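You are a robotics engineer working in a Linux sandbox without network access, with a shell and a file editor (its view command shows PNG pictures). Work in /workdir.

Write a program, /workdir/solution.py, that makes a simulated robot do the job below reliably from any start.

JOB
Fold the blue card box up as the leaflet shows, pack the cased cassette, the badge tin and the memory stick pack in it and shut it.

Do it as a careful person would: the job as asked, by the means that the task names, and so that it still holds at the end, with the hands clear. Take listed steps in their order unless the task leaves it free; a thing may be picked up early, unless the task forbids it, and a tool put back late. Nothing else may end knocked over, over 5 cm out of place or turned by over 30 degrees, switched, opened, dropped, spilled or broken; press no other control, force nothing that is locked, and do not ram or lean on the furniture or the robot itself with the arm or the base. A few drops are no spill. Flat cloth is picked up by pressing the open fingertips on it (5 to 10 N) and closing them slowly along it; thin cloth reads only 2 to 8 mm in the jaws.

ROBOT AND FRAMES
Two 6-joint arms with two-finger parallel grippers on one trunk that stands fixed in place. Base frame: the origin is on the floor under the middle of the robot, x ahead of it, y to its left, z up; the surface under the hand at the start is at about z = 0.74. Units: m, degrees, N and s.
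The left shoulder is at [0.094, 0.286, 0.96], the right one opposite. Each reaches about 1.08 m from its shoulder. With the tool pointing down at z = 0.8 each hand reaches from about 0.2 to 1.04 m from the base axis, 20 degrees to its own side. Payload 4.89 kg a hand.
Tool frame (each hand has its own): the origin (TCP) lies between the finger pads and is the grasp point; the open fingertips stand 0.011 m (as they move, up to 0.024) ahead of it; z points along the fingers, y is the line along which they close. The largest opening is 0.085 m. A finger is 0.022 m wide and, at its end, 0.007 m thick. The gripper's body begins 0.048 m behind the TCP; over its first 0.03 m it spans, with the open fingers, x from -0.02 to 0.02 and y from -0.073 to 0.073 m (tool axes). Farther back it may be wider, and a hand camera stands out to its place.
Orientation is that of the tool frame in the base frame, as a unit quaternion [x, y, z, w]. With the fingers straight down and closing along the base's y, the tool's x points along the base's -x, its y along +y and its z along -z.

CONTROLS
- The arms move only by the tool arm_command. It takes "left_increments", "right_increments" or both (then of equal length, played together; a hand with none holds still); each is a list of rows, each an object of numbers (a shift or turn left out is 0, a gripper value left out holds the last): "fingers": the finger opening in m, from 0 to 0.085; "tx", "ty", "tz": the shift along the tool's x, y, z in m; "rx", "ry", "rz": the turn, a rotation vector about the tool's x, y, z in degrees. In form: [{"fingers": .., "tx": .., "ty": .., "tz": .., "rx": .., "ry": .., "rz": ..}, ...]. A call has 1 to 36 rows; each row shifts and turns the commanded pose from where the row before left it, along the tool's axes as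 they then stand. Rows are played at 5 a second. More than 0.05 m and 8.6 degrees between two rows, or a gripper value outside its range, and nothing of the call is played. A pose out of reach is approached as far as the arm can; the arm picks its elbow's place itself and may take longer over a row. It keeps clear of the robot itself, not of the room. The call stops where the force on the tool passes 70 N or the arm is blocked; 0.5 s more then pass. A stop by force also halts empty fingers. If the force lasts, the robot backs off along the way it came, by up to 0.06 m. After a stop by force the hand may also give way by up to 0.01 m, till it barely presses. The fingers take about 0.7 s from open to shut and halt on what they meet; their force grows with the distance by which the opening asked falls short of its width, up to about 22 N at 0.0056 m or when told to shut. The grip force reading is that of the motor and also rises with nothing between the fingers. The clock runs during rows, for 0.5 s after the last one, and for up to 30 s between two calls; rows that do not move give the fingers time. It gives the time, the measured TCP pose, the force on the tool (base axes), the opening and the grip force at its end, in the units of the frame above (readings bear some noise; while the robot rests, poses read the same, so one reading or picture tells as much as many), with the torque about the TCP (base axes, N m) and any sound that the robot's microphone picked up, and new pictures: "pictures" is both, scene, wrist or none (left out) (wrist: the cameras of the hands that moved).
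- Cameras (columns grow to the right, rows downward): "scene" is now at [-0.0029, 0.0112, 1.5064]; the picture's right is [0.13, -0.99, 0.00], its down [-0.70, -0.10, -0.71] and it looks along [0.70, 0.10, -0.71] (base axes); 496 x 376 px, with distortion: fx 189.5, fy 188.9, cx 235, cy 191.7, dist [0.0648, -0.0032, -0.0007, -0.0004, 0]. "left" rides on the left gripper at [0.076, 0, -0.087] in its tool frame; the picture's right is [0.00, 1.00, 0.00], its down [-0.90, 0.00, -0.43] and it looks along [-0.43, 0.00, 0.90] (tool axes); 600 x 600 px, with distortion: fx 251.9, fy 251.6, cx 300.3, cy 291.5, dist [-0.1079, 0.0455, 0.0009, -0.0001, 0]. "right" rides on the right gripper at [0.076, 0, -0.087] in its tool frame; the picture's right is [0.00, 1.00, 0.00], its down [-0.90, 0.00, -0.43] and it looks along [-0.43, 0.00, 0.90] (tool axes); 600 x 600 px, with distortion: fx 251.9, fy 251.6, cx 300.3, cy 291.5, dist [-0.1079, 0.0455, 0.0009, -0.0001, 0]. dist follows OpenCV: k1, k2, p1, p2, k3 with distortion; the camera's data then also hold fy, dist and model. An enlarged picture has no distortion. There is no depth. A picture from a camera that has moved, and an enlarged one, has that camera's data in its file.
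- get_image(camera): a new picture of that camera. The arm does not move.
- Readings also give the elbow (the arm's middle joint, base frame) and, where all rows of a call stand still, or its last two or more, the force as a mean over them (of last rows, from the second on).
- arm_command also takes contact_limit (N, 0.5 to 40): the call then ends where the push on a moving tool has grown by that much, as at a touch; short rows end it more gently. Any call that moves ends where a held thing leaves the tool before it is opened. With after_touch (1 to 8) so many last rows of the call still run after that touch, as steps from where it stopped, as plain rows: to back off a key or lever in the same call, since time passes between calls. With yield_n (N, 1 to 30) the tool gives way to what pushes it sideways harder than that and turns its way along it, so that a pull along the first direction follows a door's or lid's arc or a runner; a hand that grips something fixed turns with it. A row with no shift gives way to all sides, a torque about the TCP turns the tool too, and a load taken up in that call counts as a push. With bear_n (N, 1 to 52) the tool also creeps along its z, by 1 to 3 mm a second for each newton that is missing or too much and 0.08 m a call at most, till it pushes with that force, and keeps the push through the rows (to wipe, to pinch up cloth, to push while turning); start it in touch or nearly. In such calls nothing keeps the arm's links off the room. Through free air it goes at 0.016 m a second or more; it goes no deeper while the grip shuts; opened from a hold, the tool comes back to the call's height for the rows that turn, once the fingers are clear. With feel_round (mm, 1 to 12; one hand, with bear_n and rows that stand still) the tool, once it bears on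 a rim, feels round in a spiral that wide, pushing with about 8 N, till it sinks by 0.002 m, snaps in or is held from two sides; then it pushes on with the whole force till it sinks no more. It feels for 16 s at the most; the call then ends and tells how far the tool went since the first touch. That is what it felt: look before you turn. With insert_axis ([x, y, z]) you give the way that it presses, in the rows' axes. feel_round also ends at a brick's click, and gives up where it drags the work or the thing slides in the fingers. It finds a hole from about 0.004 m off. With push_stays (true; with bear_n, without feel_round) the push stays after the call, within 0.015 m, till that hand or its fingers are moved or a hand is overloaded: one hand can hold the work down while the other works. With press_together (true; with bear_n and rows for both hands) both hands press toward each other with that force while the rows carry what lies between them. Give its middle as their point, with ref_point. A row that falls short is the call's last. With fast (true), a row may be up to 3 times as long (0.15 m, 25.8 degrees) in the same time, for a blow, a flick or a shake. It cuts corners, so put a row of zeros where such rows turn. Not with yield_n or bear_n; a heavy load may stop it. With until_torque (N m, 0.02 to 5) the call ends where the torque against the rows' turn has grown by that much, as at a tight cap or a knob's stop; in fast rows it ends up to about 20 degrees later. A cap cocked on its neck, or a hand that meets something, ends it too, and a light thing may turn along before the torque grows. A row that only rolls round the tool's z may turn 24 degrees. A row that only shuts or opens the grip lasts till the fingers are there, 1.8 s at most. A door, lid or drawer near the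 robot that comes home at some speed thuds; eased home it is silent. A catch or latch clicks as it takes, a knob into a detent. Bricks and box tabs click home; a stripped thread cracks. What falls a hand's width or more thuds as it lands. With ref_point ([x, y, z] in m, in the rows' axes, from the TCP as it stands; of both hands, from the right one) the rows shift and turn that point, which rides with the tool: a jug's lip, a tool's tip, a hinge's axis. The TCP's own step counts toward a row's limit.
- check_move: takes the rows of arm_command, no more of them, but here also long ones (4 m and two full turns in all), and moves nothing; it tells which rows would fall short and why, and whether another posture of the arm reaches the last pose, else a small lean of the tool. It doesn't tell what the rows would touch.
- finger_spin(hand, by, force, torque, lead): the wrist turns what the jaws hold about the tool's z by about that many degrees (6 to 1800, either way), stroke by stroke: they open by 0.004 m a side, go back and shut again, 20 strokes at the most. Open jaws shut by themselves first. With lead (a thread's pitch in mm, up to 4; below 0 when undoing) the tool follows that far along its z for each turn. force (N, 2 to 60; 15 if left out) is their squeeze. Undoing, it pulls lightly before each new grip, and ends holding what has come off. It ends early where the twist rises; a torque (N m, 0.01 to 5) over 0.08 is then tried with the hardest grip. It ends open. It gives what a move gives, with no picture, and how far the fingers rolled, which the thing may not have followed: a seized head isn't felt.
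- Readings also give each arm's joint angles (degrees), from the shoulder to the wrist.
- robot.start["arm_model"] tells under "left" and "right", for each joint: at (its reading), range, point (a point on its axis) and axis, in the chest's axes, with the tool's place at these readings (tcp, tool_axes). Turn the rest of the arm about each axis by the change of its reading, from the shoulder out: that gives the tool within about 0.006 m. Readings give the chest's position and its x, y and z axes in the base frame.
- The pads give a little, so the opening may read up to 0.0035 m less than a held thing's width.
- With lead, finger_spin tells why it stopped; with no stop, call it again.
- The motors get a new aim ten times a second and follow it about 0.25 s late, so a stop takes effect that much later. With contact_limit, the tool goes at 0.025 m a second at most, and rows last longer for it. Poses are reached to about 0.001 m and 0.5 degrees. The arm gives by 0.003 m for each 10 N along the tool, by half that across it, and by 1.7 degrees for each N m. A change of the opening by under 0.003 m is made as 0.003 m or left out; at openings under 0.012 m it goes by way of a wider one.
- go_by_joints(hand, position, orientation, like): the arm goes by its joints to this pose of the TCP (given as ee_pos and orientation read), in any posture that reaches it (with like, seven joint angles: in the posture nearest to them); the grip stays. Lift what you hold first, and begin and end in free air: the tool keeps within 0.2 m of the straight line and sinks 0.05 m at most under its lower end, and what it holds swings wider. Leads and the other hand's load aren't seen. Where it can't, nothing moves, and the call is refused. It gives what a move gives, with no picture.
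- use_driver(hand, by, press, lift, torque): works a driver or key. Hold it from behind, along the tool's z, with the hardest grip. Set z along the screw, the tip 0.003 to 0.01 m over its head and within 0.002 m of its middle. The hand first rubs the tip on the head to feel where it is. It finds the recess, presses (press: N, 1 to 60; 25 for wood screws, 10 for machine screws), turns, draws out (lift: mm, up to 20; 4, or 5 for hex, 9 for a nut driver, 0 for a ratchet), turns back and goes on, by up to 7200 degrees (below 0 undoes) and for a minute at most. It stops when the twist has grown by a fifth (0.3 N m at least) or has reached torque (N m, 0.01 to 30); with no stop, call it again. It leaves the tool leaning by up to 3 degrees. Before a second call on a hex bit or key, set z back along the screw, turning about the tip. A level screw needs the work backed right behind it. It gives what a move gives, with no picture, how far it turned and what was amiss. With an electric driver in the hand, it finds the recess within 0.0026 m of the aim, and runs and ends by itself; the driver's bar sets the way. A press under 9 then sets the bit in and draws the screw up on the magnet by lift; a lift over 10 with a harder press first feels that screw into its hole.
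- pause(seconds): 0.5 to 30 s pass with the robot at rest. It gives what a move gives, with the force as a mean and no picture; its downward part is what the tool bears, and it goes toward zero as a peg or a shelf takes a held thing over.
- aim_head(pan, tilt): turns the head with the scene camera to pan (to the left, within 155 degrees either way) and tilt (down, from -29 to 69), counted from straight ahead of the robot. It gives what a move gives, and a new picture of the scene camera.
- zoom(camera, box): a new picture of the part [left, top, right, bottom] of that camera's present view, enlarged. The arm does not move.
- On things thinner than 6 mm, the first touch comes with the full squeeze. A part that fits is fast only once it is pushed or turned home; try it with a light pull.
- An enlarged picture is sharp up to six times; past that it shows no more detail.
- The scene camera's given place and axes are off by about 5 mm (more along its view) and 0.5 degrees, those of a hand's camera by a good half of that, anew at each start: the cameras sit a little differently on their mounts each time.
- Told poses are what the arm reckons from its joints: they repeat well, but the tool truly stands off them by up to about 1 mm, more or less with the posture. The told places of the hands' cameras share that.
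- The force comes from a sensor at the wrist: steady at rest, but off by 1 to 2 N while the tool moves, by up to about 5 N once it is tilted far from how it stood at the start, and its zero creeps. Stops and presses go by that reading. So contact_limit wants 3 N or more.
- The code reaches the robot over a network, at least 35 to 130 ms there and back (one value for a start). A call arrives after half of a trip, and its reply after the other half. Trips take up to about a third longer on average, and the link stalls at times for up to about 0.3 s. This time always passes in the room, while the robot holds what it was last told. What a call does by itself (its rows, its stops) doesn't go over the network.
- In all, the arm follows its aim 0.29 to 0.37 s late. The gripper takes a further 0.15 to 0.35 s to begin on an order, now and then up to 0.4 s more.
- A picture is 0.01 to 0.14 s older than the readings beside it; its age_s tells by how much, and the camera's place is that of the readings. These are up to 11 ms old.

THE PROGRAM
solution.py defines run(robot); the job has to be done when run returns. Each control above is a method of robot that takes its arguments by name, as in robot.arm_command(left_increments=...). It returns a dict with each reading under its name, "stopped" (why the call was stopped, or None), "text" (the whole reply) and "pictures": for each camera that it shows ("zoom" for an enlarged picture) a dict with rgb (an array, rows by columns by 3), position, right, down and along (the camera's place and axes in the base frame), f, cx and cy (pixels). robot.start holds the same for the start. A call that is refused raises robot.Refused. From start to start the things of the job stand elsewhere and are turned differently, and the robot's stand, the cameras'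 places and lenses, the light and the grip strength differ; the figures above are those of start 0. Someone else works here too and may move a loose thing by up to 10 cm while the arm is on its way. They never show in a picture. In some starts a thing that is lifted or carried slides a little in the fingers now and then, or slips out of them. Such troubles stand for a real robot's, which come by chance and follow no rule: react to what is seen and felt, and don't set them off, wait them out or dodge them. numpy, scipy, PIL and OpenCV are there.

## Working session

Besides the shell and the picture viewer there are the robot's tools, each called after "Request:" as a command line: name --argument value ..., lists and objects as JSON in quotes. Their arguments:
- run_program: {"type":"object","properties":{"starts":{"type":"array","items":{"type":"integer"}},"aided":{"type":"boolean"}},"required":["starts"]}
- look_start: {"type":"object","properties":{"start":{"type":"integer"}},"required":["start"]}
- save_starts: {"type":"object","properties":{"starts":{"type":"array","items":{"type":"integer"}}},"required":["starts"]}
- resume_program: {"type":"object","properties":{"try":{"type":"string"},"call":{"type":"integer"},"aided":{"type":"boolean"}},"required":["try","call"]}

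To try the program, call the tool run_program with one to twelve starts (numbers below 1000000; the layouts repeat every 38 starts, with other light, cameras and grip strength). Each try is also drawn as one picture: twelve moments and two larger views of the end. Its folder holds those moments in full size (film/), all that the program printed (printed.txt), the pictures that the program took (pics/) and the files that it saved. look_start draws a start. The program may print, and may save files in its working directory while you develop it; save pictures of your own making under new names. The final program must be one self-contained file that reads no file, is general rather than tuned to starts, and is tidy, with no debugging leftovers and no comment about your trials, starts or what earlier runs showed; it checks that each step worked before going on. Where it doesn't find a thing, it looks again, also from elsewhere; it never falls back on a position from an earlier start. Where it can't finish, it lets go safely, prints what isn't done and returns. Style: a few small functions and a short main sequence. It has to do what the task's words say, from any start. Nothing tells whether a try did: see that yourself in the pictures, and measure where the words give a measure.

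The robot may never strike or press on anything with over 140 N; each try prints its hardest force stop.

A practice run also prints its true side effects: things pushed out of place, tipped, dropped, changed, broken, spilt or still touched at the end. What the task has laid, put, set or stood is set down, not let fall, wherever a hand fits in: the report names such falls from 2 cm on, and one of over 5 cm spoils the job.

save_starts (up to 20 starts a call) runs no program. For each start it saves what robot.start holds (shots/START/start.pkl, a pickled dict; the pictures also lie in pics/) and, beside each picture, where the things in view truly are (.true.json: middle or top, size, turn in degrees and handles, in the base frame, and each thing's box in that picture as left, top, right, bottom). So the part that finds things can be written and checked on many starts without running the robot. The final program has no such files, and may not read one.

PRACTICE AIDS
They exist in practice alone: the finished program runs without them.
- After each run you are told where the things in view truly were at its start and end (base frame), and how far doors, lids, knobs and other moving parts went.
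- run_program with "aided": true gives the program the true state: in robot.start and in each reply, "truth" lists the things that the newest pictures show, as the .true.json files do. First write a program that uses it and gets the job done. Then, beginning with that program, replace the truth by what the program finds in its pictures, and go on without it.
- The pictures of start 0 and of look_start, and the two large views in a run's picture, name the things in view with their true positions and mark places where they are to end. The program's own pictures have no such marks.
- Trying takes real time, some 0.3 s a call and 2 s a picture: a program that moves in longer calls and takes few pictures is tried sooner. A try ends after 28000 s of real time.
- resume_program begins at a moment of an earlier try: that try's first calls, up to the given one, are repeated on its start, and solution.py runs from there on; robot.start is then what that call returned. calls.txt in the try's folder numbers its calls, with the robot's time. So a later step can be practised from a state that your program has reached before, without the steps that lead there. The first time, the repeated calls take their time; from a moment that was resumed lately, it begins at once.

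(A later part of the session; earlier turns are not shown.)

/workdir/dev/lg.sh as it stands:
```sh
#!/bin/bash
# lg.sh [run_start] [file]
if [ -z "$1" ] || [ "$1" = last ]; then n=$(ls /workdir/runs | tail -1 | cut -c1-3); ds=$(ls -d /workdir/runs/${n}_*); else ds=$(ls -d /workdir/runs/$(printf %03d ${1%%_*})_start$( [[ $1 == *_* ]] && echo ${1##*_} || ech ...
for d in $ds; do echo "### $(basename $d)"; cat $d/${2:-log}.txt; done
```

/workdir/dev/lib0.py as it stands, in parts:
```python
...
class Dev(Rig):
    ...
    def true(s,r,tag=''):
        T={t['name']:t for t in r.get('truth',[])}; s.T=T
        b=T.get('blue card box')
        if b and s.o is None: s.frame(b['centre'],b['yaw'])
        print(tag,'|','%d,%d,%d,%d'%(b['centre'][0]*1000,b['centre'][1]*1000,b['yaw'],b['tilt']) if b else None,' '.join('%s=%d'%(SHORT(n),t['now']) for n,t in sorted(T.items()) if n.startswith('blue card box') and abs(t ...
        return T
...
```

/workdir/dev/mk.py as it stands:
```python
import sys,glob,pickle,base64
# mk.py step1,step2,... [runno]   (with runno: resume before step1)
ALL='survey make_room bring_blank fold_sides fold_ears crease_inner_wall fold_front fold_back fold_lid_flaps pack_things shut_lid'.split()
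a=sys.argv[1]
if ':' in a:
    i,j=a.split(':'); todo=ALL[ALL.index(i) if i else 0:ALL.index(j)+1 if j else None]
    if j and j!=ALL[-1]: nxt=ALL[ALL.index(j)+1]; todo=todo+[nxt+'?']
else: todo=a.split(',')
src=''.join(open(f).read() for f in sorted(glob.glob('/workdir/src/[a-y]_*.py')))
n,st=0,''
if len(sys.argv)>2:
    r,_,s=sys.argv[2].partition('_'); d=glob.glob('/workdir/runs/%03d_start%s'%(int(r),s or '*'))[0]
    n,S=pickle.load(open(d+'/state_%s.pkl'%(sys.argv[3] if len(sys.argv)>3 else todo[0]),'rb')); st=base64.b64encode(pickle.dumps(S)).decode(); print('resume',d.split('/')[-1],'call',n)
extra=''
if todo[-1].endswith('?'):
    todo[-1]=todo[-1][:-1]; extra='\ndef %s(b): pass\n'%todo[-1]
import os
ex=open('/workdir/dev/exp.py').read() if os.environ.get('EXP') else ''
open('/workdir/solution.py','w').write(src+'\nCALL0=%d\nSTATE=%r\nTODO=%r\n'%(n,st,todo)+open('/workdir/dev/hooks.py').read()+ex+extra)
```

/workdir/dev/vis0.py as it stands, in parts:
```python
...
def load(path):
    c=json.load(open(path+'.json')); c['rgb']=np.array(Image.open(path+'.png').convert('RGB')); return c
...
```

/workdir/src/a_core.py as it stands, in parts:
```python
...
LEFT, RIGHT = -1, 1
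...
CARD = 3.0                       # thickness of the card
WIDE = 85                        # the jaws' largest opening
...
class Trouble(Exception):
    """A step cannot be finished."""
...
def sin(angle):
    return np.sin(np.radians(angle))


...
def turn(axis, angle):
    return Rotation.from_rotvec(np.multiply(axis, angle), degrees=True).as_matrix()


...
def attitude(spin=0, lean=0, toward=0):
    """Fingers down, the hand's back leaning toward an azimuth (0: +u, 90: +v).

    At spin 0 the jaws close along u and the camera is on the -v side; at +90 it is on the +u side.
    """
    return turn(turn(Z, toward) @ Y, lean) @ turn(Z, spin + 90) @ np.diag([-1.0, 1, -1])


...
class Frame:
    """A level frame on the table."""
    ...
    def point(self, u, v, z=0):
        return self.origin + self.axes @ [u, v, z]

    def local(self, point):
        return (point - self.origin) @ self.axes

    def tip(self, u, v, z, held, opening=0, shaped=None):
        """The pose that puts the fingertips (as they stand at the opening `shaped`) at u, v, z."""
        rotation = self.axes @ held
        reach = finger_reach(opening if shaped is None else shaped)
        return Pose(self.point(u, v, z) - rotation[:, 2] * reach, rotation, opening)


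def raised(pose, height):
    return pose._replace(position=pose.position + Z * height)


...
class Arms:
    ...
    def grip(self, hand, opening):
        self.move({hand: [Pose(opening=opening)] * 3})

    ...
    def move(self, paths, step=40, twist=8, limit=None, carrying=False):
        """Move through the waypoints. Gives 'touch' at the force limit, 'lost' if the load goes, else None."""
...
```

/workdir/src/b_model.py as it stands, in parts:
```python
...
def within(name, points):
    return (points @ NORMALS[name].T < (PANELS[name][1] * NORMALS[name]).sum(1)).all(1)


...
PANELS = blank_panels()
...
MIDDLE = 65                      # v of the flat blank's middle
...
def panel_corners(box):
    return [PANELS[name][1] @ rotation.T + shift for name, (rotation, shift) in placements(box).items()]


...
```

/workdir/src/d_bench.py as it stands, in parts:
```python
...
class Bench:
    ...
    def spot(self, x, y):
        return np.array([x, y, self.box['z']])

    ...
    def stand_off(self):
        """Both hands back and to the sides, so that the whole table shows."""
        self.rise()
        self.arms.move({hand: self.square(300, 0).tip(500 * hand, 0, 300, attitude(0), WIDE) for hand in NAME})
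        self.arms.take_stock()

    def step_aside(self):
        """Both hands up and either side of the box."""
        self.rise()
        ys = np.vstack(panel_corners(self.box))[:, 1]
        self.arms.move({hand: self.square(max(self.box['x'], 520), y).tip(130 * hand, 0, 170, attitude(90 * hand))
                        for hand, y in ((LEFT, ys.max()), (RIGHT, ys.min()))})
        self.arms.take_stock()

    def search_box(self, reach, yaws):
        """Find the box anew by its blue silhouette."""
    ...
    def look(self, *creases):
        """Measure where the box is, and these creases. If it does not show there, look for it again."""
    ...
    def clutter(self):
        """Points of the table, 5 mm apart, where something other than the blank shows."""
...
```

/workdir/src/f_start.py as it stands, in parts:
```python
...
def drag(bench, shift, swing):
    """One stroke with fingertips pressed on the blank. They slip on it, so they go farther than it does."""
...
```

```bash
cd /workdir; cat src/e_things.py src/f_start.py src/g_fold.py; dev/lg.sh 36
```

```text
# ------------------------------------------------------------------ carrying the loose things

LOW = 30                         # things are carried this high over the table


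def holding(thing):
    """Gives the function that tells the hand's pose for the thing's underside at a place and yaw."""
    away = thing.place - shoulder(thing.place)
    lean = np.clip((np.linalg.norm(away) - 850) / 4, 0, 20) * (unit(away) @ turn(Z, thing.yaw) @ X)
    height = max(thing.size[2] - 16, 4) + FINGER * abs(sin(lean))

    def pose(place, yaw, lift=0, opening=None):
        return Frame(place, yaw).tip(0, 0, height + lift, attitude(-90, lean, 180), opening, thing.size[1])
    return pose


def is_held(arms, thing):
    return abs(arms.opening(LEFT) - thing.size[1] + 1) < 4


def pick_up(bench, thing, gap=22):
    """Take a thing across its width and lift it a little. Gives False, with an empty hand, if that fails."""
    arms, pose = bench.arms, holding(thing)
    opening = min(thing.size[1] + gap, WIDE)
    arms.move({LEFT: pose(thing.place, thing.yaw, 90 - thing.size[2] / 2, opening)})
    if not arms.move({LEFT: pose(thing.place, thing.yaw)}, step=5, limit=7):
        arms.grip(LEFT, 0)
        if is_held(arms, thing):
            lost = arms.move({LEFT: pose(thing.place, thing.yaw, LOW)}, step=10, carrying=True)
            if not lost and is_held(arms, thing):
                return True
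            arms.move({LEFT: pose(thing.place, thing.yaw)}, step=3, limit=5)
        arms.grip(LEFT, opening)
    return False


def carry(bench, name, path):
    """Move the held thing along a path; False if it leaves the fingers."""
    arms, width = bench.arms, bench.arms.opening(LEFT)
    if arms.move({LEFT: path}, step=25, twist=6, carrying=True) or arms.opening(LEFT) < width - 5:
        bench.last_seen[name] = bench.spot(*arms.fingertip(LEFT)[:2])
        return False
    return True


def set_down(bench, thing, pose):
    """Lower the held thing until it stands on something, and let go."""
    bench.arms.move({LEFT: raised(pose, 16)}, step=5, limit=5)
    bench.arms.move({LEFT: raised(pose, -4)}, step=1.5, limit=4)
    bench.arms.grip(LEFT, thing.size[1] + 10)
    bench.last_seen[thing.name] = bench.spot(*pose.position[:2])
    bench.rise()


def free_spot(bench, clutter, least_y, wanted_y):
    """A place along the table's front edge with room for a thing and the fingers."""
    spots = [np.array([bench.edge + x, y]) for x in (70, 80, 90) for y in np.arange(least_y, 700, 10)]
    spots = [spot for spot in spots if np.linalg.norm((clutter - spot) / [70, 60], axis=1).min(initial=9) > 1]
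    if not spots:
        raise Trouble('there is no room to put a thing aside')
    return bench.spot(*min(spots, key=lambda spot: abs(spot[1] - wanted_y) + spot[0] / 10))


def put_aside(bench, thing, spot):
    pose = holding(thing)
    if pick_up(bench, thing) and carry(bench, thing.name, [
            pose(bench.spot(spot[0], thing.place[1]), 0, LOW), pose(spot, 0, LOW)]):
        set_down(bench, thing, pose(spot, 0))


# ------------------------------------------------------------------ bringing the blank before the robot

SIDES_BACK = 135                 # the base's middle behind the table's edge while sides and ears are folded


def survey(bench):
    """find the blank and the table"""
    bench.stand_off()
    bench.aim_head(5, 50)
    bench.search_box(350, range(0, 360, 3))
    bench.look()
    over = bench.square(bench.box['x'], bench.box['y'])
    bench.arms.move({LEFT: over.tip(0, 0, HOVER, attitude(-90))})
    bench.arms.move({LEFT: over.tip(0, 0, 40, attitude(-90))})
    if not bench.arms.move({LEFT: over.tip(0, 0, -40, attitude(-90))}, step=2, limit=4):
        raise Trouble('the table was not felt')
    bench.box['z'] = bench.arms.fingertip(LEFT)[2] - CARD
    bench.calibrate()
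    bench.stand_off()
    bench.find_edge()
    ys = bench.clutter()[:, 1]
    bench.right_limit = ys[ys < bench.frame.point(0, MIDDLE)[1] - 100].max(initial=-600)


def working_y(bench):
    return max(-115, bench.right_limit + 190)


def turning_room(bench):
    """The y about which the blank's middle can turn to lie square, and how far left it then sweeps."""
    outline = np.vstack([outline for _, outline in PANELS.values()]) - MIDDLE * Y
    ys = np.array([outline @ turn(Z, yaw)[1] for yaw in np.linspace(bench.box['yaw'], -90, 20)])
    pivot = max(working_y(bench), bench.right_limit + 10 - ys.min())
    return pivot, pivot + ys.max()


def make_room(bench):
    """move the things to pack out of the way"""
    for _ in range(5):
        bench.look()
        swept = max(turning_room(bench)[1], np.vstack(panel_corners(bench.box))[:, 1].max()) + 15
        moved = False
        for later, name in zip((2, 1, 0), STANCES):
            thing = bench.locate(name)
            line = max(swept, working_y(bench) + (300 if thing.size[2] > 40 else 205))
            half = (thing.size[0] * abs(sin(thing.yaw)) + thing.size[1] * abs(cos(thing.yaw))) / 2
            if thing.place[1] - half < line:
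                bench.stand_off()
                least = max(swept, working_y(bench) + 205) + 45
                spot = free_spot(bench, bench.clutter(), max(least, line + 45), least + 90 * later)
                put_aside(bench, bench.seen_from_above(name, thing.place) or bench.locate(name), spot)
                moved = True
        if not moved:
            return
    raise Trouble('the things to pack could not be moved out of the way')


def drag(bench, shift, swing):
    """One stroke with fingertips pressed on the blank. They slip on it, so they go farther than it does."""
    frame, arms = bench.frame, bench.arms
    middle, left = frame.point(0, MIDDLE), np.sign(sin(frame.yaw + swing / 2))
    spots = {LEFT: frame.point(50 * left, -35), RIGHT: frame.point(-45 * left, 165)} if swing else {LEFT: frame.origin}

    def pose(hand, share, z):
        place = middle + share * shift / 0.72 + turn(Z, share * swing / 0.6) @ (spots[hand] - middle)
        return Frame(place, -90).tip(0, 0, z, attitude(90 * hand, 12, 90 - 90 * hand), 40)

    arms.move({hand: [pose(hand, 0, 120), pose(hand, 0, 14)] for hand in spots})
    arms.move({hand: pose(hand, 0, -1) for hand in spots}, step=4)
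    arms.move({hand: [pose(hand, share, -1) for share in np.linspace(0.1, 1, 10)] for hand in spots}, step=8)
    bench.box['yaw'] += swing
    bench.box['x'], bench.box['y'], _ = middle + shift - bench.frame.axes @ Y * MIDDLE
    bench.step_aside()
    bench.search_box(60, bench.box['yaw'] + np.arange(-24, 25, 2))
    bench.look()


def bring_blank(bench):
    """lay the blank square before the robot"""
    bench.look()
    for _ in range(40):
        swing = -90 - bench.box['yaw']
        shift = (bench.spot(bench.edge + SIDES_BACK + MIDDLE, turning_room(bench)[0])
                 - bench.frame.point(0, MIDDLE))
        distance = np.linalg.norm(shift)
        if distance < 15 and abs(swing) < 4:
            return bench.calibrate()
        if distance > 45 or abs(swing) < 4:
            drag(bench, shift * min(1, 110 / distance), 0)
        else:
            drag(bench, shift, np.clip(swing, -25, 25))
    raise Trouble('the blank does not follow the fingers')


# ------------------------------------------------------------------ folding the tray

def pinch_side(bench, z, lean):
    """Take the right side wall between the right hand's fingers; False if it is not there."""
    arms, tilt = bench.arms, bench.box['base']
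    arms.move({RIGHT: [wall_pose(bench.frame, tilt, 110, lean, 40), wall_pose(bench.frame, tilt, z, lean, 40)]})
    arms.grip(RIGHT, 0)
    if not 1 < arms.opening(RIGHT) < 8:
        arms.grip(RIGHT, 40)
        return False
    return True


def wall_pose(frame, tilt, z, lean, opening=None):
    """The right hand astride the right side wall, z above the tray's floor, with the tray tilted."""
    back, up = -10 - 76.5, z - CARD / 2
    return frame.tip(97, 76.5 + back * cos(tilt) + up * sin(tilt), CARD / 2 - back * sin(tilt) + up * cos(tilt),
                     attitude(0, lean - tilt, 270), opening, 0)


def slide(bench, x, y):
    """Bring the box to x, y, square to the table, by its right side wall."""
    goal = bench.square(x, y)
    for _ in range(4):
        if np.linalg.norm((bench.frame.origin - goal.origin) / [2, 6, 1]) < 1 and abs(bench.box['yaw'] + 90) < 1:
            return
        if pinch_side(bench, 14, 0):
            bench.arms.move({RIGHT: wall_pose(goal, 0, 14, 0)}, step=15, twist=5)
            bench.arms.grip(RIGHT, 40)
            bench.box.update(x=x, y=y, yaw=-90.0)
        bench.look()
    raise Trouble('the box could not be slid into place')


def bend(bench, name, goal, over, wait, stroke, also=()):
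    """Repeat a folding stroke, each time farther, until the crease rests at its goal."""
    for _ in range(4):
        stroke(over, wait)
        bench.box[name] = goal + 2.0
        bench.look(name, *also)
        if bench.box[name] >= goal:
            return
        if bench.box[name] > goal / 2:
            over, wait = min(over + (goal + 2 - bench.box[name]) / 0.6, max(over, 170)), wait + 3
    if bench.box[name] < goal - 10:
        raise Trouble('the %s springs back to %.0f degrees' % (name, bench.box[name]))


def raise_panel(bench, name, worker, length, radius, holder_lean=20, force=21):
    """The stroke for a panel that lies flat on the table: one hand holds the card down behind its crease,
    the other lifts the free edge by friction, gets under it and bends it over."""
    arms, holder = bench.arms, -worker
    outline, away = PANELS[name][1], -NORMALS[name][0]

    def stroke(over, wait):
        middle = outline[:2].mean(0) if 'wing' not in name else [outline[0, 0], 207, 0]
        crease = Frame(bench.frame.point(*middle[:2]), bench.box['yaw'] + np.degrees(np.arctan2(away[1], away[0])))
        hold = crease.tip(-128, 0, CARD + FINGER * sin(holder_lean), attitude(-90, holder_lean, 180), WIDE)

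        def upright(u, z):
            return crease.tip(u + FINGER, 0, z, attitude(90))

        def leaning(u, z):
            return crease.tip(u + 10.6, 0, z - 2.8, attitude(90, 15, 0))

        def on_face(angle, at, below=0):
            return leaning(at * cos(angle) + 1.5 * sin(angle) - below * sin(15),
                           1.5 + at * sin(angle) - 1.5 * cos(angle) - below * cos(15))

        arms.move({worker: upright(length + 11, 90), holder: raised(hold, 85)})
        arms.press(holder, hold, 38)
        if bench.box[name] < 15:
            arms.move({worker: upright(length + 11, 6)})
            arms.move({worker: upright(length + 11, -0.3)}, step=3)
            arms.push(worker, upright(length, -0.3), -crease.axes[:, 0], force)
            overdrive = (arms.pose(worker).position - arms.aim[worker].position) @ crease.axes[:, 0]
            arms.move({worker: [upright((length - overdrive) * cos(a), (length - overdrive) * sin(a))
                                for a in range(3, 58, 3)]})
            arms.move({worker: [upright((length + 3) * cos(50), length * sin(50)),
                                upright(length + 8, 0.73 * length)]}, step=5)
        arms.move({worker: leaning(length + 5, 7)}, step=10)
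        arms.move({worker: [on_face(a, length, length - radius) for a in range(22, 76, 6)]
                   + [on_face(a, radius) for a in np.linspace(78, over, 10)]})
        arms.wait(wait)
        arms.move({worker: [on_face(a, radius) for a in np.linspace(over, 70, 8)] + [leaning(30, 90)]})
        arms.move({holder: raised(hold, 6)}, step=5)
    return stroke


def fold_sides(bench):
    """fold the side walls up"""
    for hand in (RIGHT, LEFT):
        side = NAME[hand] + ' side'
        bend(bench, side, 83, 151, 12, raise_panel(bench, side, hand, 45.5, 35),
             (NAME[hand] + ' front ear', NAME[hand] + ' back ear'))
        slide(bench, bench.edge + SIDES_BACK, working_y(bench))


def turn_ear(bench, hand, end):
    """The stroke that turns an ear of a raised side inward; then it nudges the side upright again."""
    arms = bench.arms

    def stroke(over, wait):
        frame, outward_azimuth = bench.frame, 90 - 90 * hand
        held = attitude(90 * hand, 5, outward_azimuth)
        hold = frame.tip(-40 * hand, 0, CARD + FINGER * sin(20), attitude(-90 * hand, 20, outward_azimuth + 180), WIDE)

        def on_ear(angle, z=20):
            normal = np.array([cos(angle), sin(angle)])
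            u, v = ([99 - 34 * sin(angle), 73.5 + 34 * cos(angle)] + 1.5 * normal
                    + np.clip(3 * normal, -1, 1) * [10.5, 11])
            return frame.tip(hand * u, end * v, z, held)

        arms.move({hand: on_ear(-35, 90), -hand: raised(hold, 85)})
        arms.press(-hand, hold, 25)
        arms.move({hand: [on_ear(-35)] + [on_ear(a) for a in np.linspace(-35, over, 22)]})
        arms.wait(wait)
        arms.move({hand: [on_ear(a) for a in np.linspace(over, 65, 8)] + [on_ear(65, 70)]
                   + [frame.tip(122 * hand, 0, z, held) for z in (70, 30)]})
        arms.move({hand: [frame.tip(u * hand, 0, 30, held) for u in (106, 122)]}, step=4)
        arms.move({-hand: raised(hold, 6)}, step=5)
    return stroke


def fold_ears(bench):
    """turn the four ears in"""
    for hand in (RIGHT, LEFT):
        for end, ear in ((-1, ' front ear'), (1, ' back ear')):
            bend(bench, NAME[hand] + ear, 84, 160, 5, turn_ear(bench, hand, end), [NAME[hand] + ' side'])
### 036_start13
0 == survey t=0
5 look 0.67 713.9,-210.1,-191.3 T(710,-218,168,0)
11 look 0.68 714.0,-210.1,-191.4 T(710,-218,168,0)
20 calibrated 710.8,-218.1,-191.5 T(710,-218,168,0) [ 4.4 -0.5 -6.6 -1.6  0.9  1.6] [-1.7  4.   1.3  3.1  1.   1.2] z 739.7
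22 edge 471.0
23 == make_room t=43
25 look 0.71 710.9,-218.1,-191.5 T(710,-218,168,0)
29 above cased 0.84 (109, 17, 70) [746.2   9. ] 5 T (array([746.,   9., 775.]), 5.0, 90) 
33 above cased 0.84 (109, 17, 70) [746.2   9. ] 5 T (array([746.,   9., 775.]), 5.0, 90) 
37 pick True w17.3
46 above badge 0.91 (51, 51, 18) [647.2 147.8] 0 T (array([646., 147., 749.]), -53.0, 0) 
50 above badge 0.92 (51, 51, 18) [647.2 147. ] 0 T (array([646., 147., 749.]), -53.0, 0) 
54 pick True w50.7
63 above memor 0.91 (78, 34, 17) [882.   24.8] 61 T (array([881.,  25., 748.]), -119.0, 0) 
67 above memor 0.91 (78, 34, 17) [882.  24.] 61 T (array([881.,  25., 748.]), -119.0, 0) 
71 pick True w33.3
78 look 0.71 710.9,-218.1,-191.5 T(710,-218,168,0)
82 above cased 0.66 (109, 17, 70) [541.5 379.5] 1 T (array([539., 380., 775.]), 0.0, 90) 
86 above badge 0.93 (51, 51, 18) [541.5 289.5] 0 T (array([540., 290., 749.]), -53.0, 0) 
90 above memor 0.86 (78, 34, 17) [542.2 199.5] 0 T (array([541., 199., 748.]), 180.0, 0) 
90 == bring_blank t=185
92 look 0.71 710.9,-218.1,-191.5 T(710,-218,168,0)
100 look 0.72 698.4,-105.4,-190.2 T(697,-105,170,0)
108 look 0.72 686.7,-49.6,-188.0 T(685,-50,172,0)
112   STOP stopped in row 3 (left hand): the held thing left the tool; the commanded pose is now the 
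114   STOP stopped in row 3 (right hand): the held thing left the tool; the commanded pose is now the
119 look 0.72 685.4,-49.1,-169.0 T(684,-49,-169,0)
124   STOP stopped in row 3 (right hand): the held thing left the tool; the commanded pose is now the
129 look 0.71 669.1,-46.1,-154.6 T(668,-46,-155,0)
133   STOP stopped in row 3 (left hand): the held thing left the tool; the commanded pose is now the 
135   STOP stopped in row 3 (right hand): the held thing left the tool; the commanded pose is now the
140 look 0.71 649.9,-52.5,-139.8 T(649,-53,-140,0)
149 look 0.75 637.1,-58.6,-125.9 T(636,-59,-126,0)
158 look 0.72 624.9,-67.6,-111.7 T(624,-68,-112,0)
163   STOP stopped in row 3 (right hand): the held thing left the tool; the commanded pose is now the
168 look 0.72 615.9,-77.6,-100.4 T(615,-78,-101,0)
172   STOP stopped in row 3 (left hand): the held thing left the tool; the commanded pose is now the 
174   STOP stopped in row 3 (right hand): the held thing left the tool; the commanded pose is now the
179 look 0.71 614.7,-91.3,-97.6 T(613,-91,-98,0)
183   STOP stopped in row 3 (left hand): the held thing left the tool; the commanded pose is now the 
189 look 0.71 612.1,-98.7,-95.4 T(611,-99,-95,0)
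193   STOP stopped in row 3 (left hand): the held thing left the tool; the commanded pose is now the 
199 look 0.70 610.7,-102.3,-94.5 T(609,-102,-95,0)
203   STOP stopped in row 3 (left hand): the held thing left the tool; the commanded pose is now the 
205   STOP stopped in row 3 (right hand): the held thing left the tool; the commanded pose is now the
210 look 0.63 609.3,-108.2,-93.1 T(607,-108,-93,1)
212 look 0.63 609.4,-108.2,-93.1 T(607,-108,-93,1)
223 look 0.63 609.3,-108.1,-93.1 T(607,-108,-93,1)
234 look 0.63 609.3,-108.1,-93.1 T(607,-108,-93,1)
243 FAILED Traceback (most recent call last):
  File "solution.py", line 1066, in run
    try: st(b)
         ~~^^^
  File "solution.py", line 865, in bring_blank
    return bench.calibrate()
           ~~~~~~~~~~~~~~~^^
  File "solution.py", line 1044, in w
    r=fn(*a,**k); after(r,*a,**k); return r
  File "solution.py", line 642, in calibrate
    raise Trouble('the cameras do not agree on where the blank lies')
<run_path>.Trouble: the cameras do not agree on where the blank lies
```

```bash
cd /workdir; cat dev/mont.py; ls runs/036_start13 runs/036_start13/pics | head -70; ls shots; cat runs/036_start13/printed.txt | tail -30
```

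```text
import sys,glob
from PIL import Image, ImageDraw
# mont.py run kind cols width [indices]
run=sorted(glob.glob('/workdir/runs/*'))[-1] if sys.argv[1]=='last' else glob.glob('/workdir/runs/%03d_*'%int(sys.argv[1]))[0]
fs=sorted(f for k in sys.argv[2].split(',') for f in glob.glob(run+'/pics/*_%s.png'%k))
cols=int(sys.argv[3]); w=int(sys.argv[4])
if len(sys.argv)>5:
    sel=sys.argv[5]
    fs=eval('fs[%s]'%sel) if ':' in sel else [fs[int(i)] for i in sel.split(',')]
ims=[Image.open(f).convert('RGB') for f in fs]
ims=[i.resize((w,int(i.height*w/i.width)),Image.LANCZOS) for i in ims]
h=max(i.height for i in ims)
W=Image.new('RGB',(w*cols,h*((len(ims)+cols-1)//cols)))
for k,(i,f) in enumerate(zip(ims,fs)):
    ImageDraw.Draw(i).text((3,3),f.split('/')[-1][:-4],fill=(255,255,0))
    W.paste(i,((k%cols)*w,(k//cols)*h))
W.save('/workdir/pics/m.png'); print(run,len(fs),W.size)
runs/036_start13:
calls.txt
film
film.png
full.txt
log.txt
pics
printed.txt
solution.py
state_bring_blank.pkl
state_make_room.pkl

runs/036_start13/pics:
000_left.json
000_left.png
000_right.json
000_right.png
000_scene.json
000_scene.png
002_scene.json
002_scene.png
003_zoom.json
003_zoom.png
005_zoom.json
005_zoom.png
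013_zoom.json
013_zoom.png
016_zoom.json
016_zoom.png
018_left.json
018_left.png
021_left.json
021_left.png
023_left.json
023_left.png
028_zoom.json
028_zoom.png
029_zoom.json
029_zoom.png
031_zoom.json
031_zoom.png
034_zoom.json
034_zoom.png
037_left.json
037_left.png
039_zoom.json
039_zoom.png
042_left.json
042_left.png
056_zoom.json
056_zoom.png
059_left.json
059_left.png
061_zoom.json
061_zoom.png
064_left.json
064_left.png
078_zoom.json
078_zoom.png
081_left.json
081_left.png
083_zoom.json
083_zoom.png
086_left.json
086_left.png
100_zoom.json
100_zoom.png
102_zoom.json
102_zoom.png
105_left.json
0
1
10
11
12
13
14
15
16
17
18
19
2
3
4
5
6
7
8
9
FAILED in bring_blank Trouble('the cameras do not agree on where the blank lies')
```

```bash
cd /workdir; python3 dev/mont.py last zoom 4 400 "0,4,13,15,17,19,23,27,31,35,39,-1"
```

```text
/workdir/runs/036_start13 12 (1600, 906)
```

View /workdir/pics/m.png

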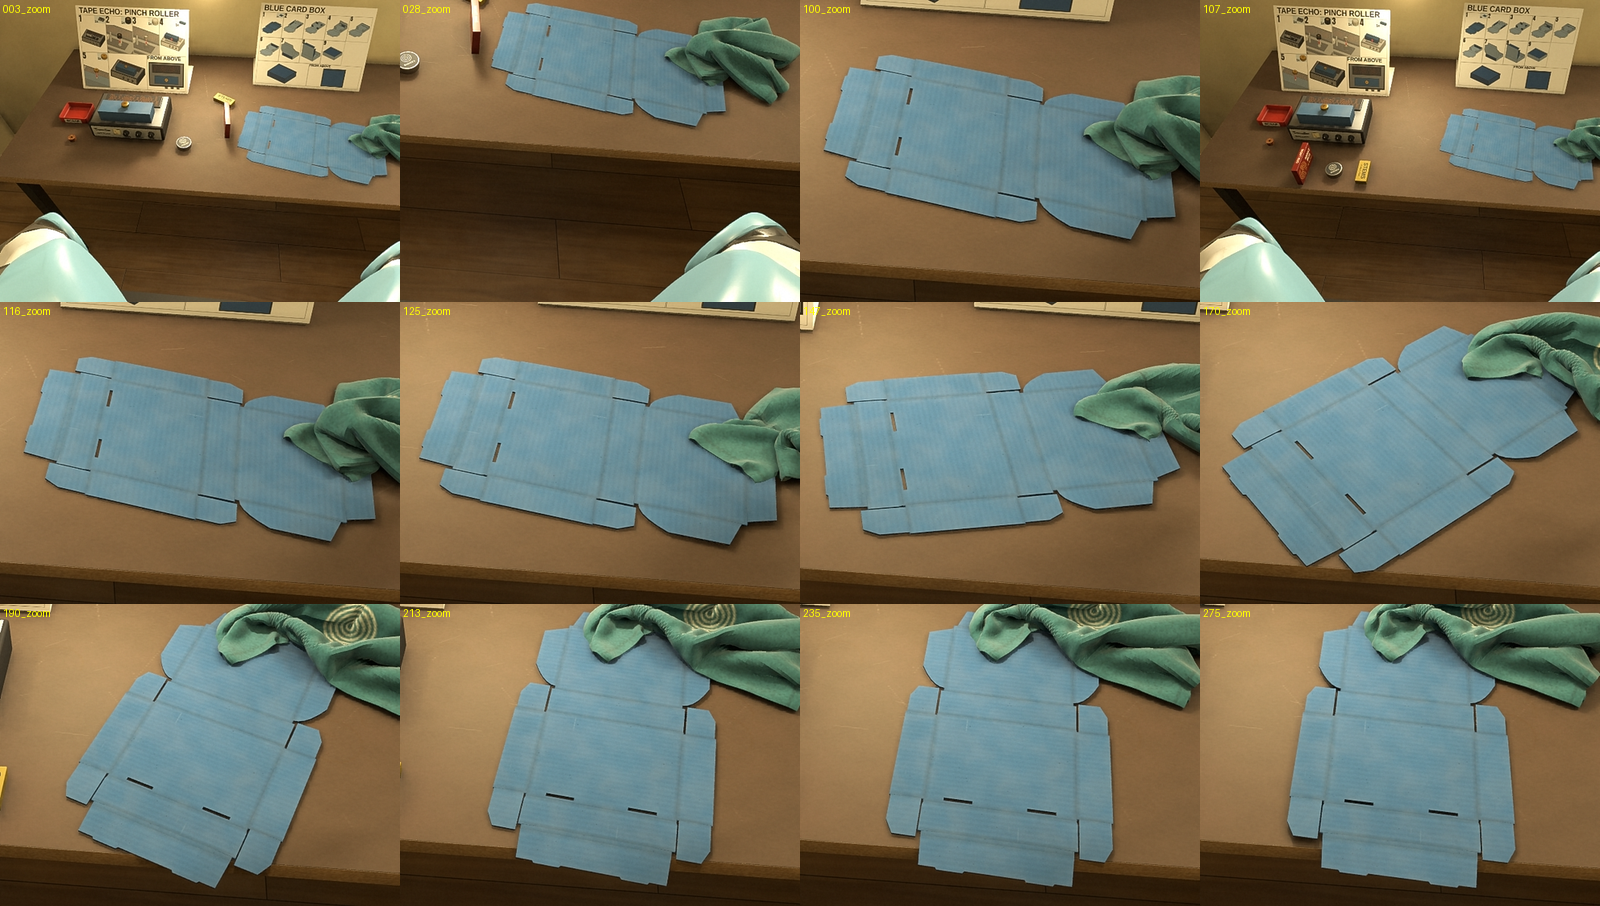

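```bash
cd /workdir; cat dev/t1.py | head -40; cat dev/lay.py; ls shots/13 shots/13/pics; python3 -c "
import json
for t in json.load(open('shots/13/pics/000_scene.true.json')) if True else []:
    print(t) if 'tee' in str(t) or 'leaf' in str(t) else None
" | head
```

```text
import pickle,time,sys
from PIL import Image
for f in ('a_core','b_model','c_vision'): exec(open('src/%s.py'%f).read())
np.set_printoptions(precision=1,suppress=True,linewidth=200)
def draw(view,box,k=1.0):
    im=cv2.resize(view.picture['rgb'],None,fx=k,fy=k,interpolation=cv2.INTER_CUBIC)
    ch,fa,no,px,off=find_edges(view,box,3); P=view.project(border_points(placements(box),ch,fa))
    for p,o in zip(P,off): cv2.circle(im,tuple(np.int32(((p+.5)*k-.5)*16)),16,(0,255,0) if abs(o)<1 else (255,255,0) if np.isfinite(o) else (255,0,0),-1,cv2.LINE_AA,4)
    return im
FLAT={**{n:0. for n in PANELS},'x':0.,'y':0.,'z':0.,'yaw':0.}
if __name__=='__main__':
  ims=[]
  for s in (1,13,18):
    d=pickle.load(open('runs/034_start%d/data.pkl'%s,'rb')); M={'scene':np.zeros(6),'left':np.zeros(6)}
    t=d['truth']['blue card box']; t0=time.time()
    v=View(d['wide'],'scene',M)
    sc,p,yaw=match(v,v.blue(),panel_corners(FLAT),np.array([650.,-100,740]),300,range(0,360,4),4)
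    box={**FLAT,'x':p[0],'y':p[1],'z':740.,'yaw':float(yaw)}; t1=time.time()
    z=View(d['zoom'],'scene',M); S=dict(x=10,y=10,yaw=5)
    box=fit([z],box,S,(14,8,4,3)); t2=time.time()
    print(s,t['centre'],t['yaw'],'coarse',round(sc,2),p,yaw,'fit',np.array([box[k] for k in S]),agreement(z,box))
    V=[z]+[View(d['hand%d'%k],'left',M) for k in range(3)]
    box=fit(V,box,{**S,'scene':[5,5,8,5,5,5],'left':3},(16,10,6,4,3,3)); t3=time.time()
    print('   cal',np.array([box[k] for k in S]),M,[np.round(agreement(w,box)) for w in V],np.round([t1-t0,t2-t1,t3-t2],1))
    ims.append(np.hstack([np.pad(draw(z,box,1.3),((0,600-488),(0,0),(0,0)))[:500],draw(V[1],box)[:500],draw(V[2],box)[:500]]))
  w=min(i.shape[1] for i in ims); Image.fromarray(np.vstack([i[:,:w] for i in ims[:2]])).save('pics/m.png')
import sys; sys.path.insert(0,'dev')
from vis0 import *
half=[(91.5,-172.5),(94.5,-128.3),(98.7,-122),(98.7,-76.5),(100.5,-76),(100.5,-132.5),(130.5,-132.5),(140.7,-112),(142,-73.5),(142,73.5),(140.7,105),(130.5,125.5),(93,128),(100,130),(108,135),(117,144),(125,158),(130.3,169),(130.3,245),(93,259),(87.7,265.5),(77,303.3)]
out=np.array(half+[(-u,v) for u,v in half[::-1]])/1000
ims=[]
for s in range(20):
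    c=load('shots/%d/pics/000_scene'%s); T=json.load(open('shots/%d/pics/000_scene.true.json'%s))
    T=T if isinstance(T,list) else T.get('things',T); T={t['name']:t for t in T}
    im=rect(c,(0,0),-90,0.74,(-0.55,0.65),(0.3,1.15),0.003)
    px=lambda p:np.c_[(-p[:,1]+0.55)/0.003,(1.15-p[:,0])/0.003].astype(np.int32)
    b=T['blue card box']; a=np.radians(b['yaw']); R=np.array([[np.cos(a),-np.sin(a)],[np.sin(a),np.cos(a)]])
    cv2.polylines(im,[px(out@R.T+b['centre'][:2])],True,(255,255,0),1)
    cv2.putText(im,'%d yaw %d'%(s,b['yaw']),(5,275),0,0.6,(255,255,255),2)
    ims.append(im[:283,:400])
Image.fromarray(np.vstack([np.hstack(ims[i:i+4]) for i in range(0,20,4)])).save('pics/m.png')
shots/13:
pics
start.pkl

shots/13/pics:
000_left.json
000_left.png
000_left.true.json
000_right.json
000_right.png
000_right.true.json
000_scene.json
000_scene.png
000_scene.true.json
```

```bash
cd /workdir; python3 dev/lay.py; python3 - <<'E'
import json
for s in range(20):
    T=json.load(open('shots/%d/pics/000_scene.true.json'%s)); T=T if isinstance(T,list) else T.get('things',T); T={t['name']:t for t in T}
    b=T['blue card box']; t=T.get('merch tee')
    print(s,b['centre'][:2],b['yaw'],t and (t['centre'],t.get('size')))
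E
```

```text
0 [0.756, -0.055] -121.0 None
1 [0.652, -0.135] 103.0 None
2 [0.694, -0.08] -110.0 None
3 [0.732, -0.173] 161.0 None
4 [0.625, -0.088] -114.0 None
5 [0.647, -0.253] -120.0 None
6 [0.566, -0.097] -94.0 None
7 [0.645, -0.038] -100.0 None
8 [0.696, 0.012] -172.0 None
9 [0.646, -0.172] 162.0 None
10 [0.644, -0.154] -171.0 None
11 [0.607, -0.146] 101.0 None
12 [0.719, -0.168] 134.0 None
13 [0.71, -0.218] 168.0 None
14 [0.667, 0.021] -168.0 None
15 [0.773, -0.111] 86.0 None
16 [0.614, -0.128] -108.0 None
17 [0.678, -0.099] -88.0 None
18 [0.658, -0.175] -136.0 None
19 [0.649, -0.126] -99.0 None
```

View /workdir/pics/m.png

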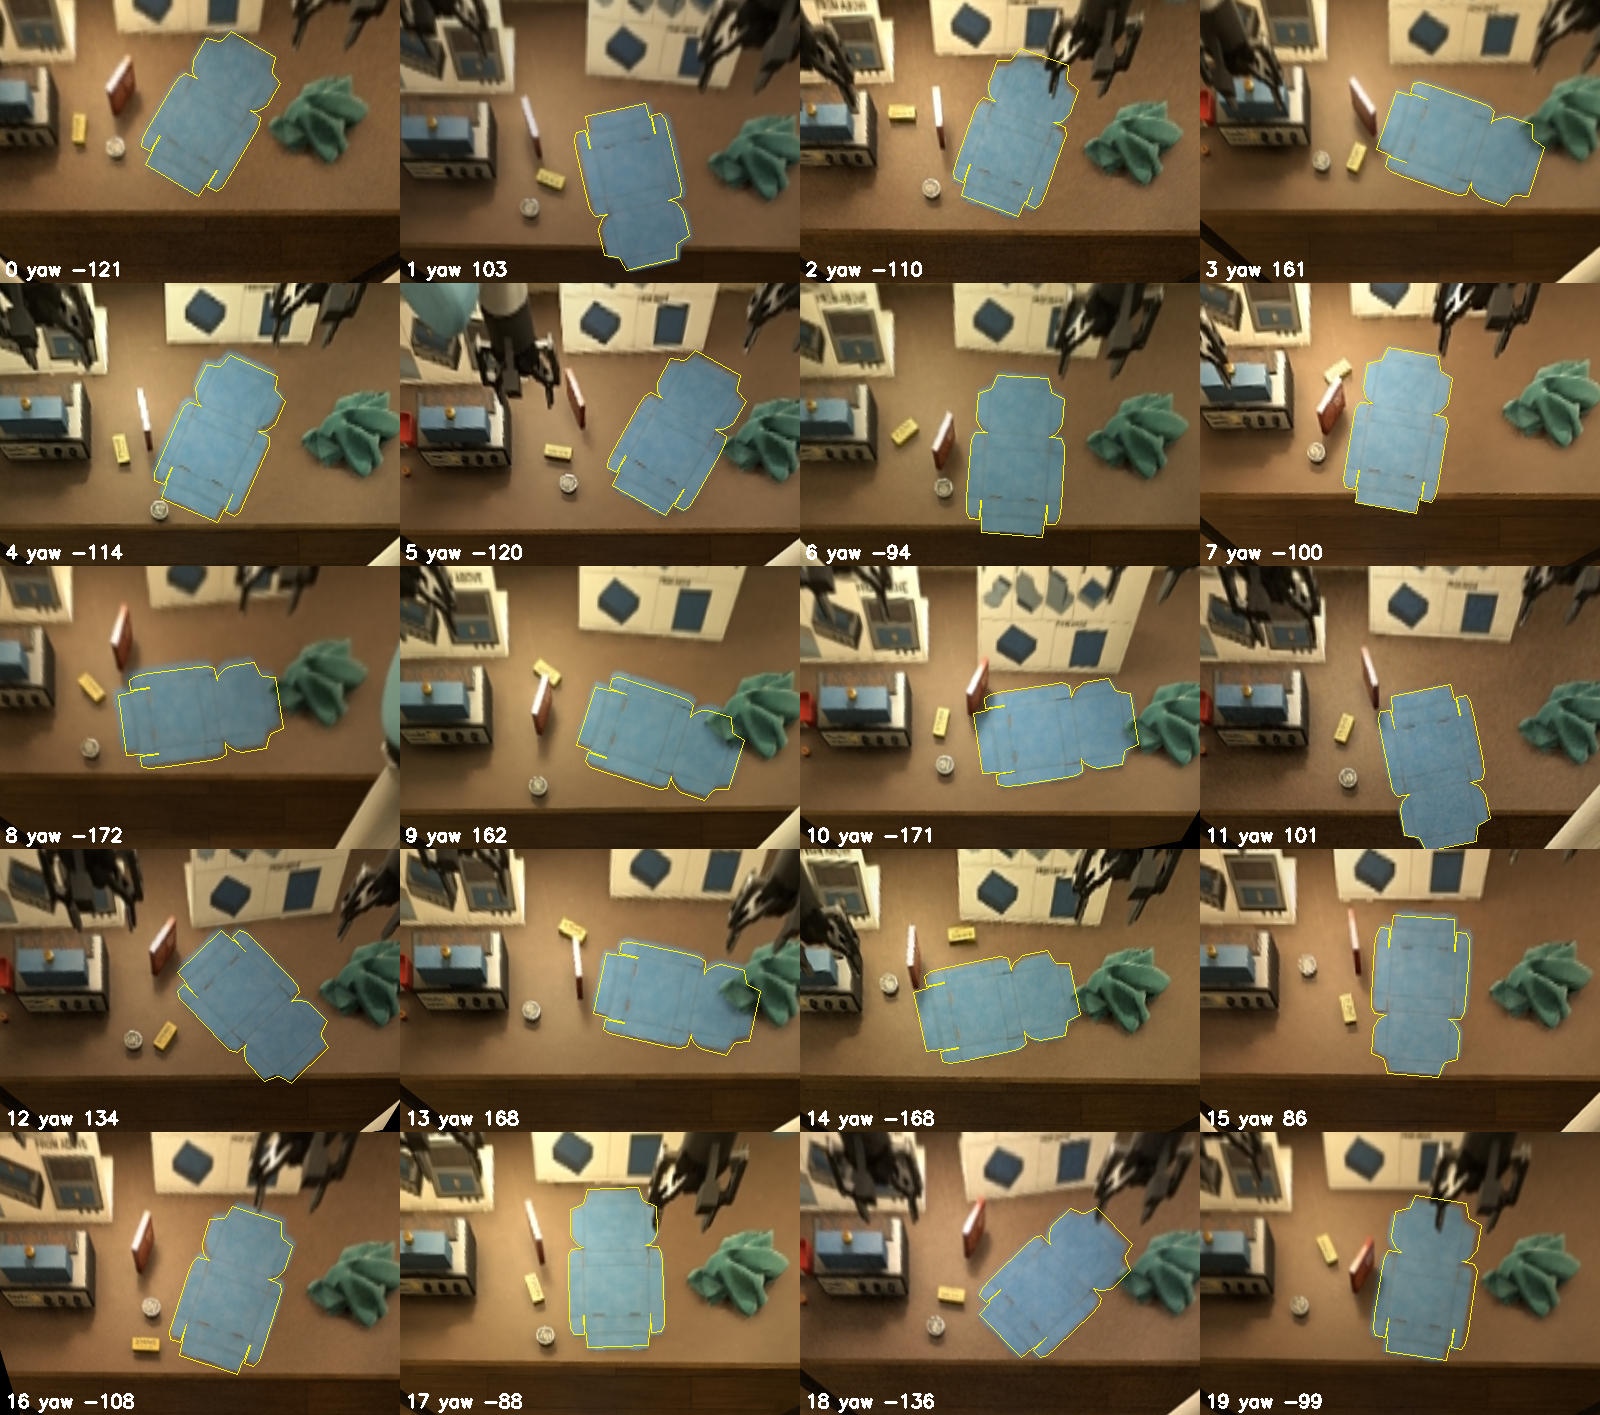

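```bash
cd /workdir; python3 - <<'E'
s=open('src/f_start.py').read()
i=s.index('def drag(bench'); j=s.index('def bring_blank')
s=s[:i]+'''def drag(bench, shift, swing):
    """One stroke with fingertips pressed on the blank. They slip on it, so they go farther than it does."""
    frame, arms = bench.frame, bench.arms
    middle, left = frame.point(0, MIDDLE), np.sign(sin(frame.yaw + swing / 2))
    spots = {LEFT: frame.point(50 * left, -35), RIGHT: frame.point(-45 * left, 165)} if swing else {LEFT: frame.origin}

    def pose(hand, share, z):
        place = middle + share * shift / 0.72 + turn(Z, share * swing / 0.6) @ (spots[hand] - middle)
        return Frame(place, -90).tip(0, 0, z, attitude(90 * hand, 12, 90 - 90 * hand), 40)

    arms.move({hand: [pose(hand, 0, 120), pose(hand, 0, 14)] for hand in spots})
    arms.move({hand: pose(hand, 0, -1) for hand in spots}, step=4)
    arms.move({hand: [pose(hand, share, -1) for share in np.linspace(0.1, 1, 10)] for hand in spots}, step=8)
    bench.box['yaw'] += swing
    bench.box['x'], bench.box['y'], _ = middle + shift - bench.frame.axes @ Y * MIDDLE


def find_dragged(bench):
    bench.step_aside()
    bench.search_box(60, bench.box['yaw'] + np.arange(-24, 25, 2))
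    bench.look()


def free_blank(bench):
    """draw the blank out from under the cloth beside it"""
    arms = bench.arms
    for _ in range(3):
        bench.look()
        bench.stand_off()
        points = np.array([bench.spot(x, y) for x, y in bench.clutter()])
        covered = points[np.any([within(name, bench.frame.local(points)) for name in PANELS], 0)]
        if len(covered) < 12:
            return
        corner = Frame(covered.mean(0), -90)
        pinch = corner.tip(0, 0, CARD + 2, attitude(90, 10, 0), 70, 0)
        arms.move({RIGHT: [raised(pinch, 120), raised(pinch, 45)]})
        arms.move({RIGHT: pinch}, step=5, limit=12)
        arms.grip(RIGHT, 0)
        arms.move({RIGHT: corner.tip(25, 0, 45, attitude(90, 10, 0))}, step=5)
        drag(bench, Y * (covered[:, 1].max() + 20 - np.vstack(panel_corners(bench.box))[:, 1].min()), 0)
        arms.move({RIGHT: pinch._replace(opening=None)}, step=5, limit=5)
        arms.grip(RIGHT, WIDE)
        find_dragged(bench)
    raise Trouble('the blank does not come out from under the cloth')


'''+s[j:]
s=s.replace('''            drag(bench, shift, np.clip(swing, -25, 25))
''','''            drag(bench, shift, np.clip(swing, -25, 25))
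        find_dragged(bench)
''')
open('src/f_start.py','w').write(s)
s=open('dev/mk.py').read().replace('make_room bring_blank','make_room free_blank bring_blank'); open('dev/mk.py','w').write(s)
E
python3 dev/mk.py free_blank:fold_ears 36 bring_blank
```

```text
resume 036_start13 call 90
```

Request:
resume_program --try "036_start13" --call 90 --aided true

```text
start 13: the program ran to its end; ended at 314 s after 53 calls; force stops 1, the hardest at 70 N; side effects: merch tee was pushed out of place; set box inner is still touched; merch tee is still touched; picture: runs/037_start13/film.png
truly, at the start (base frame, m): blue card box middle [0.71, -0.218, 0.742], turned 168.0 degrees; cased cassette middle [0.746, 0.009, 0.775], turned 5.0 degrees; blue card box inside top [0.71, -0.22, 0.743], turned 168.0 degrees; badge tin middle [0.646, 0.147, 0.749], turned -53.0 degrees; memory stick pack middle [0.881, 0.025, 0.748], turned -119.0 degrees; cover nut middle [0.704, 0.34, 0.855], turned -90.0 degrees; head cover middle [0.704, 0.34, 0.827], turned -90.0 degrees; tape echo mix knob middle [0.65, 0.256, 0.778], turned to 135.0 degrees (shut 0.0, open 270.0); blue card box right lid wing middle [0.564, -0.388, 0.743], turned to -0.0 degrees (shut 90.0, open 0.0); blue card box right back ear middle [0.574, -0.29, 0.742], turned to -0.0 degrees (shut 90.0, open 0.0); tape echo repeat knob middle [0.65, 0.298, 0.778], turned to 135.0 degrees (shut 0.0, open 270.0); blue card box lid middle [0.671, -0.407, 0.743], turned to 0.3 degrees (shut 90.0, open 0.0); tape echo time knob middle [0.65, 0.34, 0.778], turned to 135.0 degrees (shut 0.0, open 270.0); blue card box back wall middle [0.69, -0.315, 0.742], turned to 0.4 degrees (shut 90.0, open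 0.0); blue card box right side middle [0.593, -0.194, 0.742], turned to -0.0 degrees (shut 90.0, open 0.0); tape echo middle [0.739, 0.34, 0.8], turned -90.0 degrees
truly, at the end (base frame, m): blue card box middle [0.688, -0.265, 0.749], turned 173.0 degrees; cased cassette middle [0.539, 0.38, 0.775], turned 0.0 degrees; blue card box inside top [0.688, -0.267, 0.751], turned 173.0 degrees; badge tin middle [0.54, 0.29, 0.749], turned -53.0 degrees; memory stick pack middle [0.541, 0.199, 0.748], turned 180.0 degrees; blue card box wall top middle [0.703, -0.141, 0.742], turned to 1.4 degrees (shut 90.0, open 0.0); blue card box inner wall middle [0.705, -0.116, 0.741], turned to 1.5 degrees (shut 90.0, open 0.0); blue card box front wall middle [0.7, -0.167, 0.743], turned to 1.1 degrees (shut 90.0, open 0.0); teal t-shirt middle [0.726, -0.585, 0.782], its own corners (two of the hem, then the upper outer ends) [[0.676, -0.592, 0.747], [0.7, -0.548, 0.742], [0.736, -0.601, 0.741], [0.704, -0.49, 0.77]], the middle of its top edge [0.737, -0.562, 0.759], 16% lying open; blue card box lid flap middle [0.656, -0.546, 0.772], turned to -1.9 degrees (shut 90.0, open 0.0); blue card box left lid wing middle [0.774, -0.472, 0.765], turned to -0.0 degrees (shut 90.0, open 0.0); blue card box lid middle [0.666, -0.457, 0.765], turned to 0.2 degrees (shut 90.0, open 0.0); blue card box right front ear middle [0.582, -0.151, 0.743], turned to 1.4 degrees (shut 90.0, open 0.0); blue card box left front ear middle [0.818, -0.178, 0.743], turned to 1.4 degrees (shut 90.0, open 0.0); blue card box right side middle [0.57, -0.252, 0.75], turned to 0.9 degrees (shut 90.0, open 0.0); blue card box left side middle [0.806, -0.279, 0.75], turned to 0.4 degrees (shut 90.0, open 0.0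)
truly, parts that move: tape echo mix knob turns from 0 (shut) to 270 (open) degrees: 135 at the start, 135 to 135 on the way, 135 at the end; blue card box right lid wing turns from 90 (shut) to 0 (open) degrees: -0 at the start, -0 to 0.5 on the way, 0.5 at the end; blue card box right back ear turns from 90 (shut) to 0 (open) degrees: -0 at the start, -0 to 0.4 on the way, 0.4 at the end; tape echo repeat knob turns from 0 (shut) to 270 (open) degrees: 135 at the start, 135 to 135 on the way, 135 at the end; blue card box lid turns from 90 (shut) to 0 (open) degrees: 0.3 at the start, -1.7 to 3.5 on the way, 0.2 at the end; tape echo time knob turns from 0 (shut) to 270 (open) degrees: 135 at the start, 135 to 135 on the way, 135 at the end; blue card box back wall turns from 90 (shut) to 0 (open) degrees: 0.4 at the start, -0.4 to 7.8 on the way, 5.9 at the end; blue card box right side turns from 90 (shut) to 0 (open) degrees: -0 at the start, -0 to 0.9 on the way, 0.9 at the end
FAILED in free_blank Trouble('an arm was stopped: stopped in row 17 (left hand): the force on the tool passed its limit at 70 N (the readings are from after the stop); the commanded pose is now the measured one')
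```

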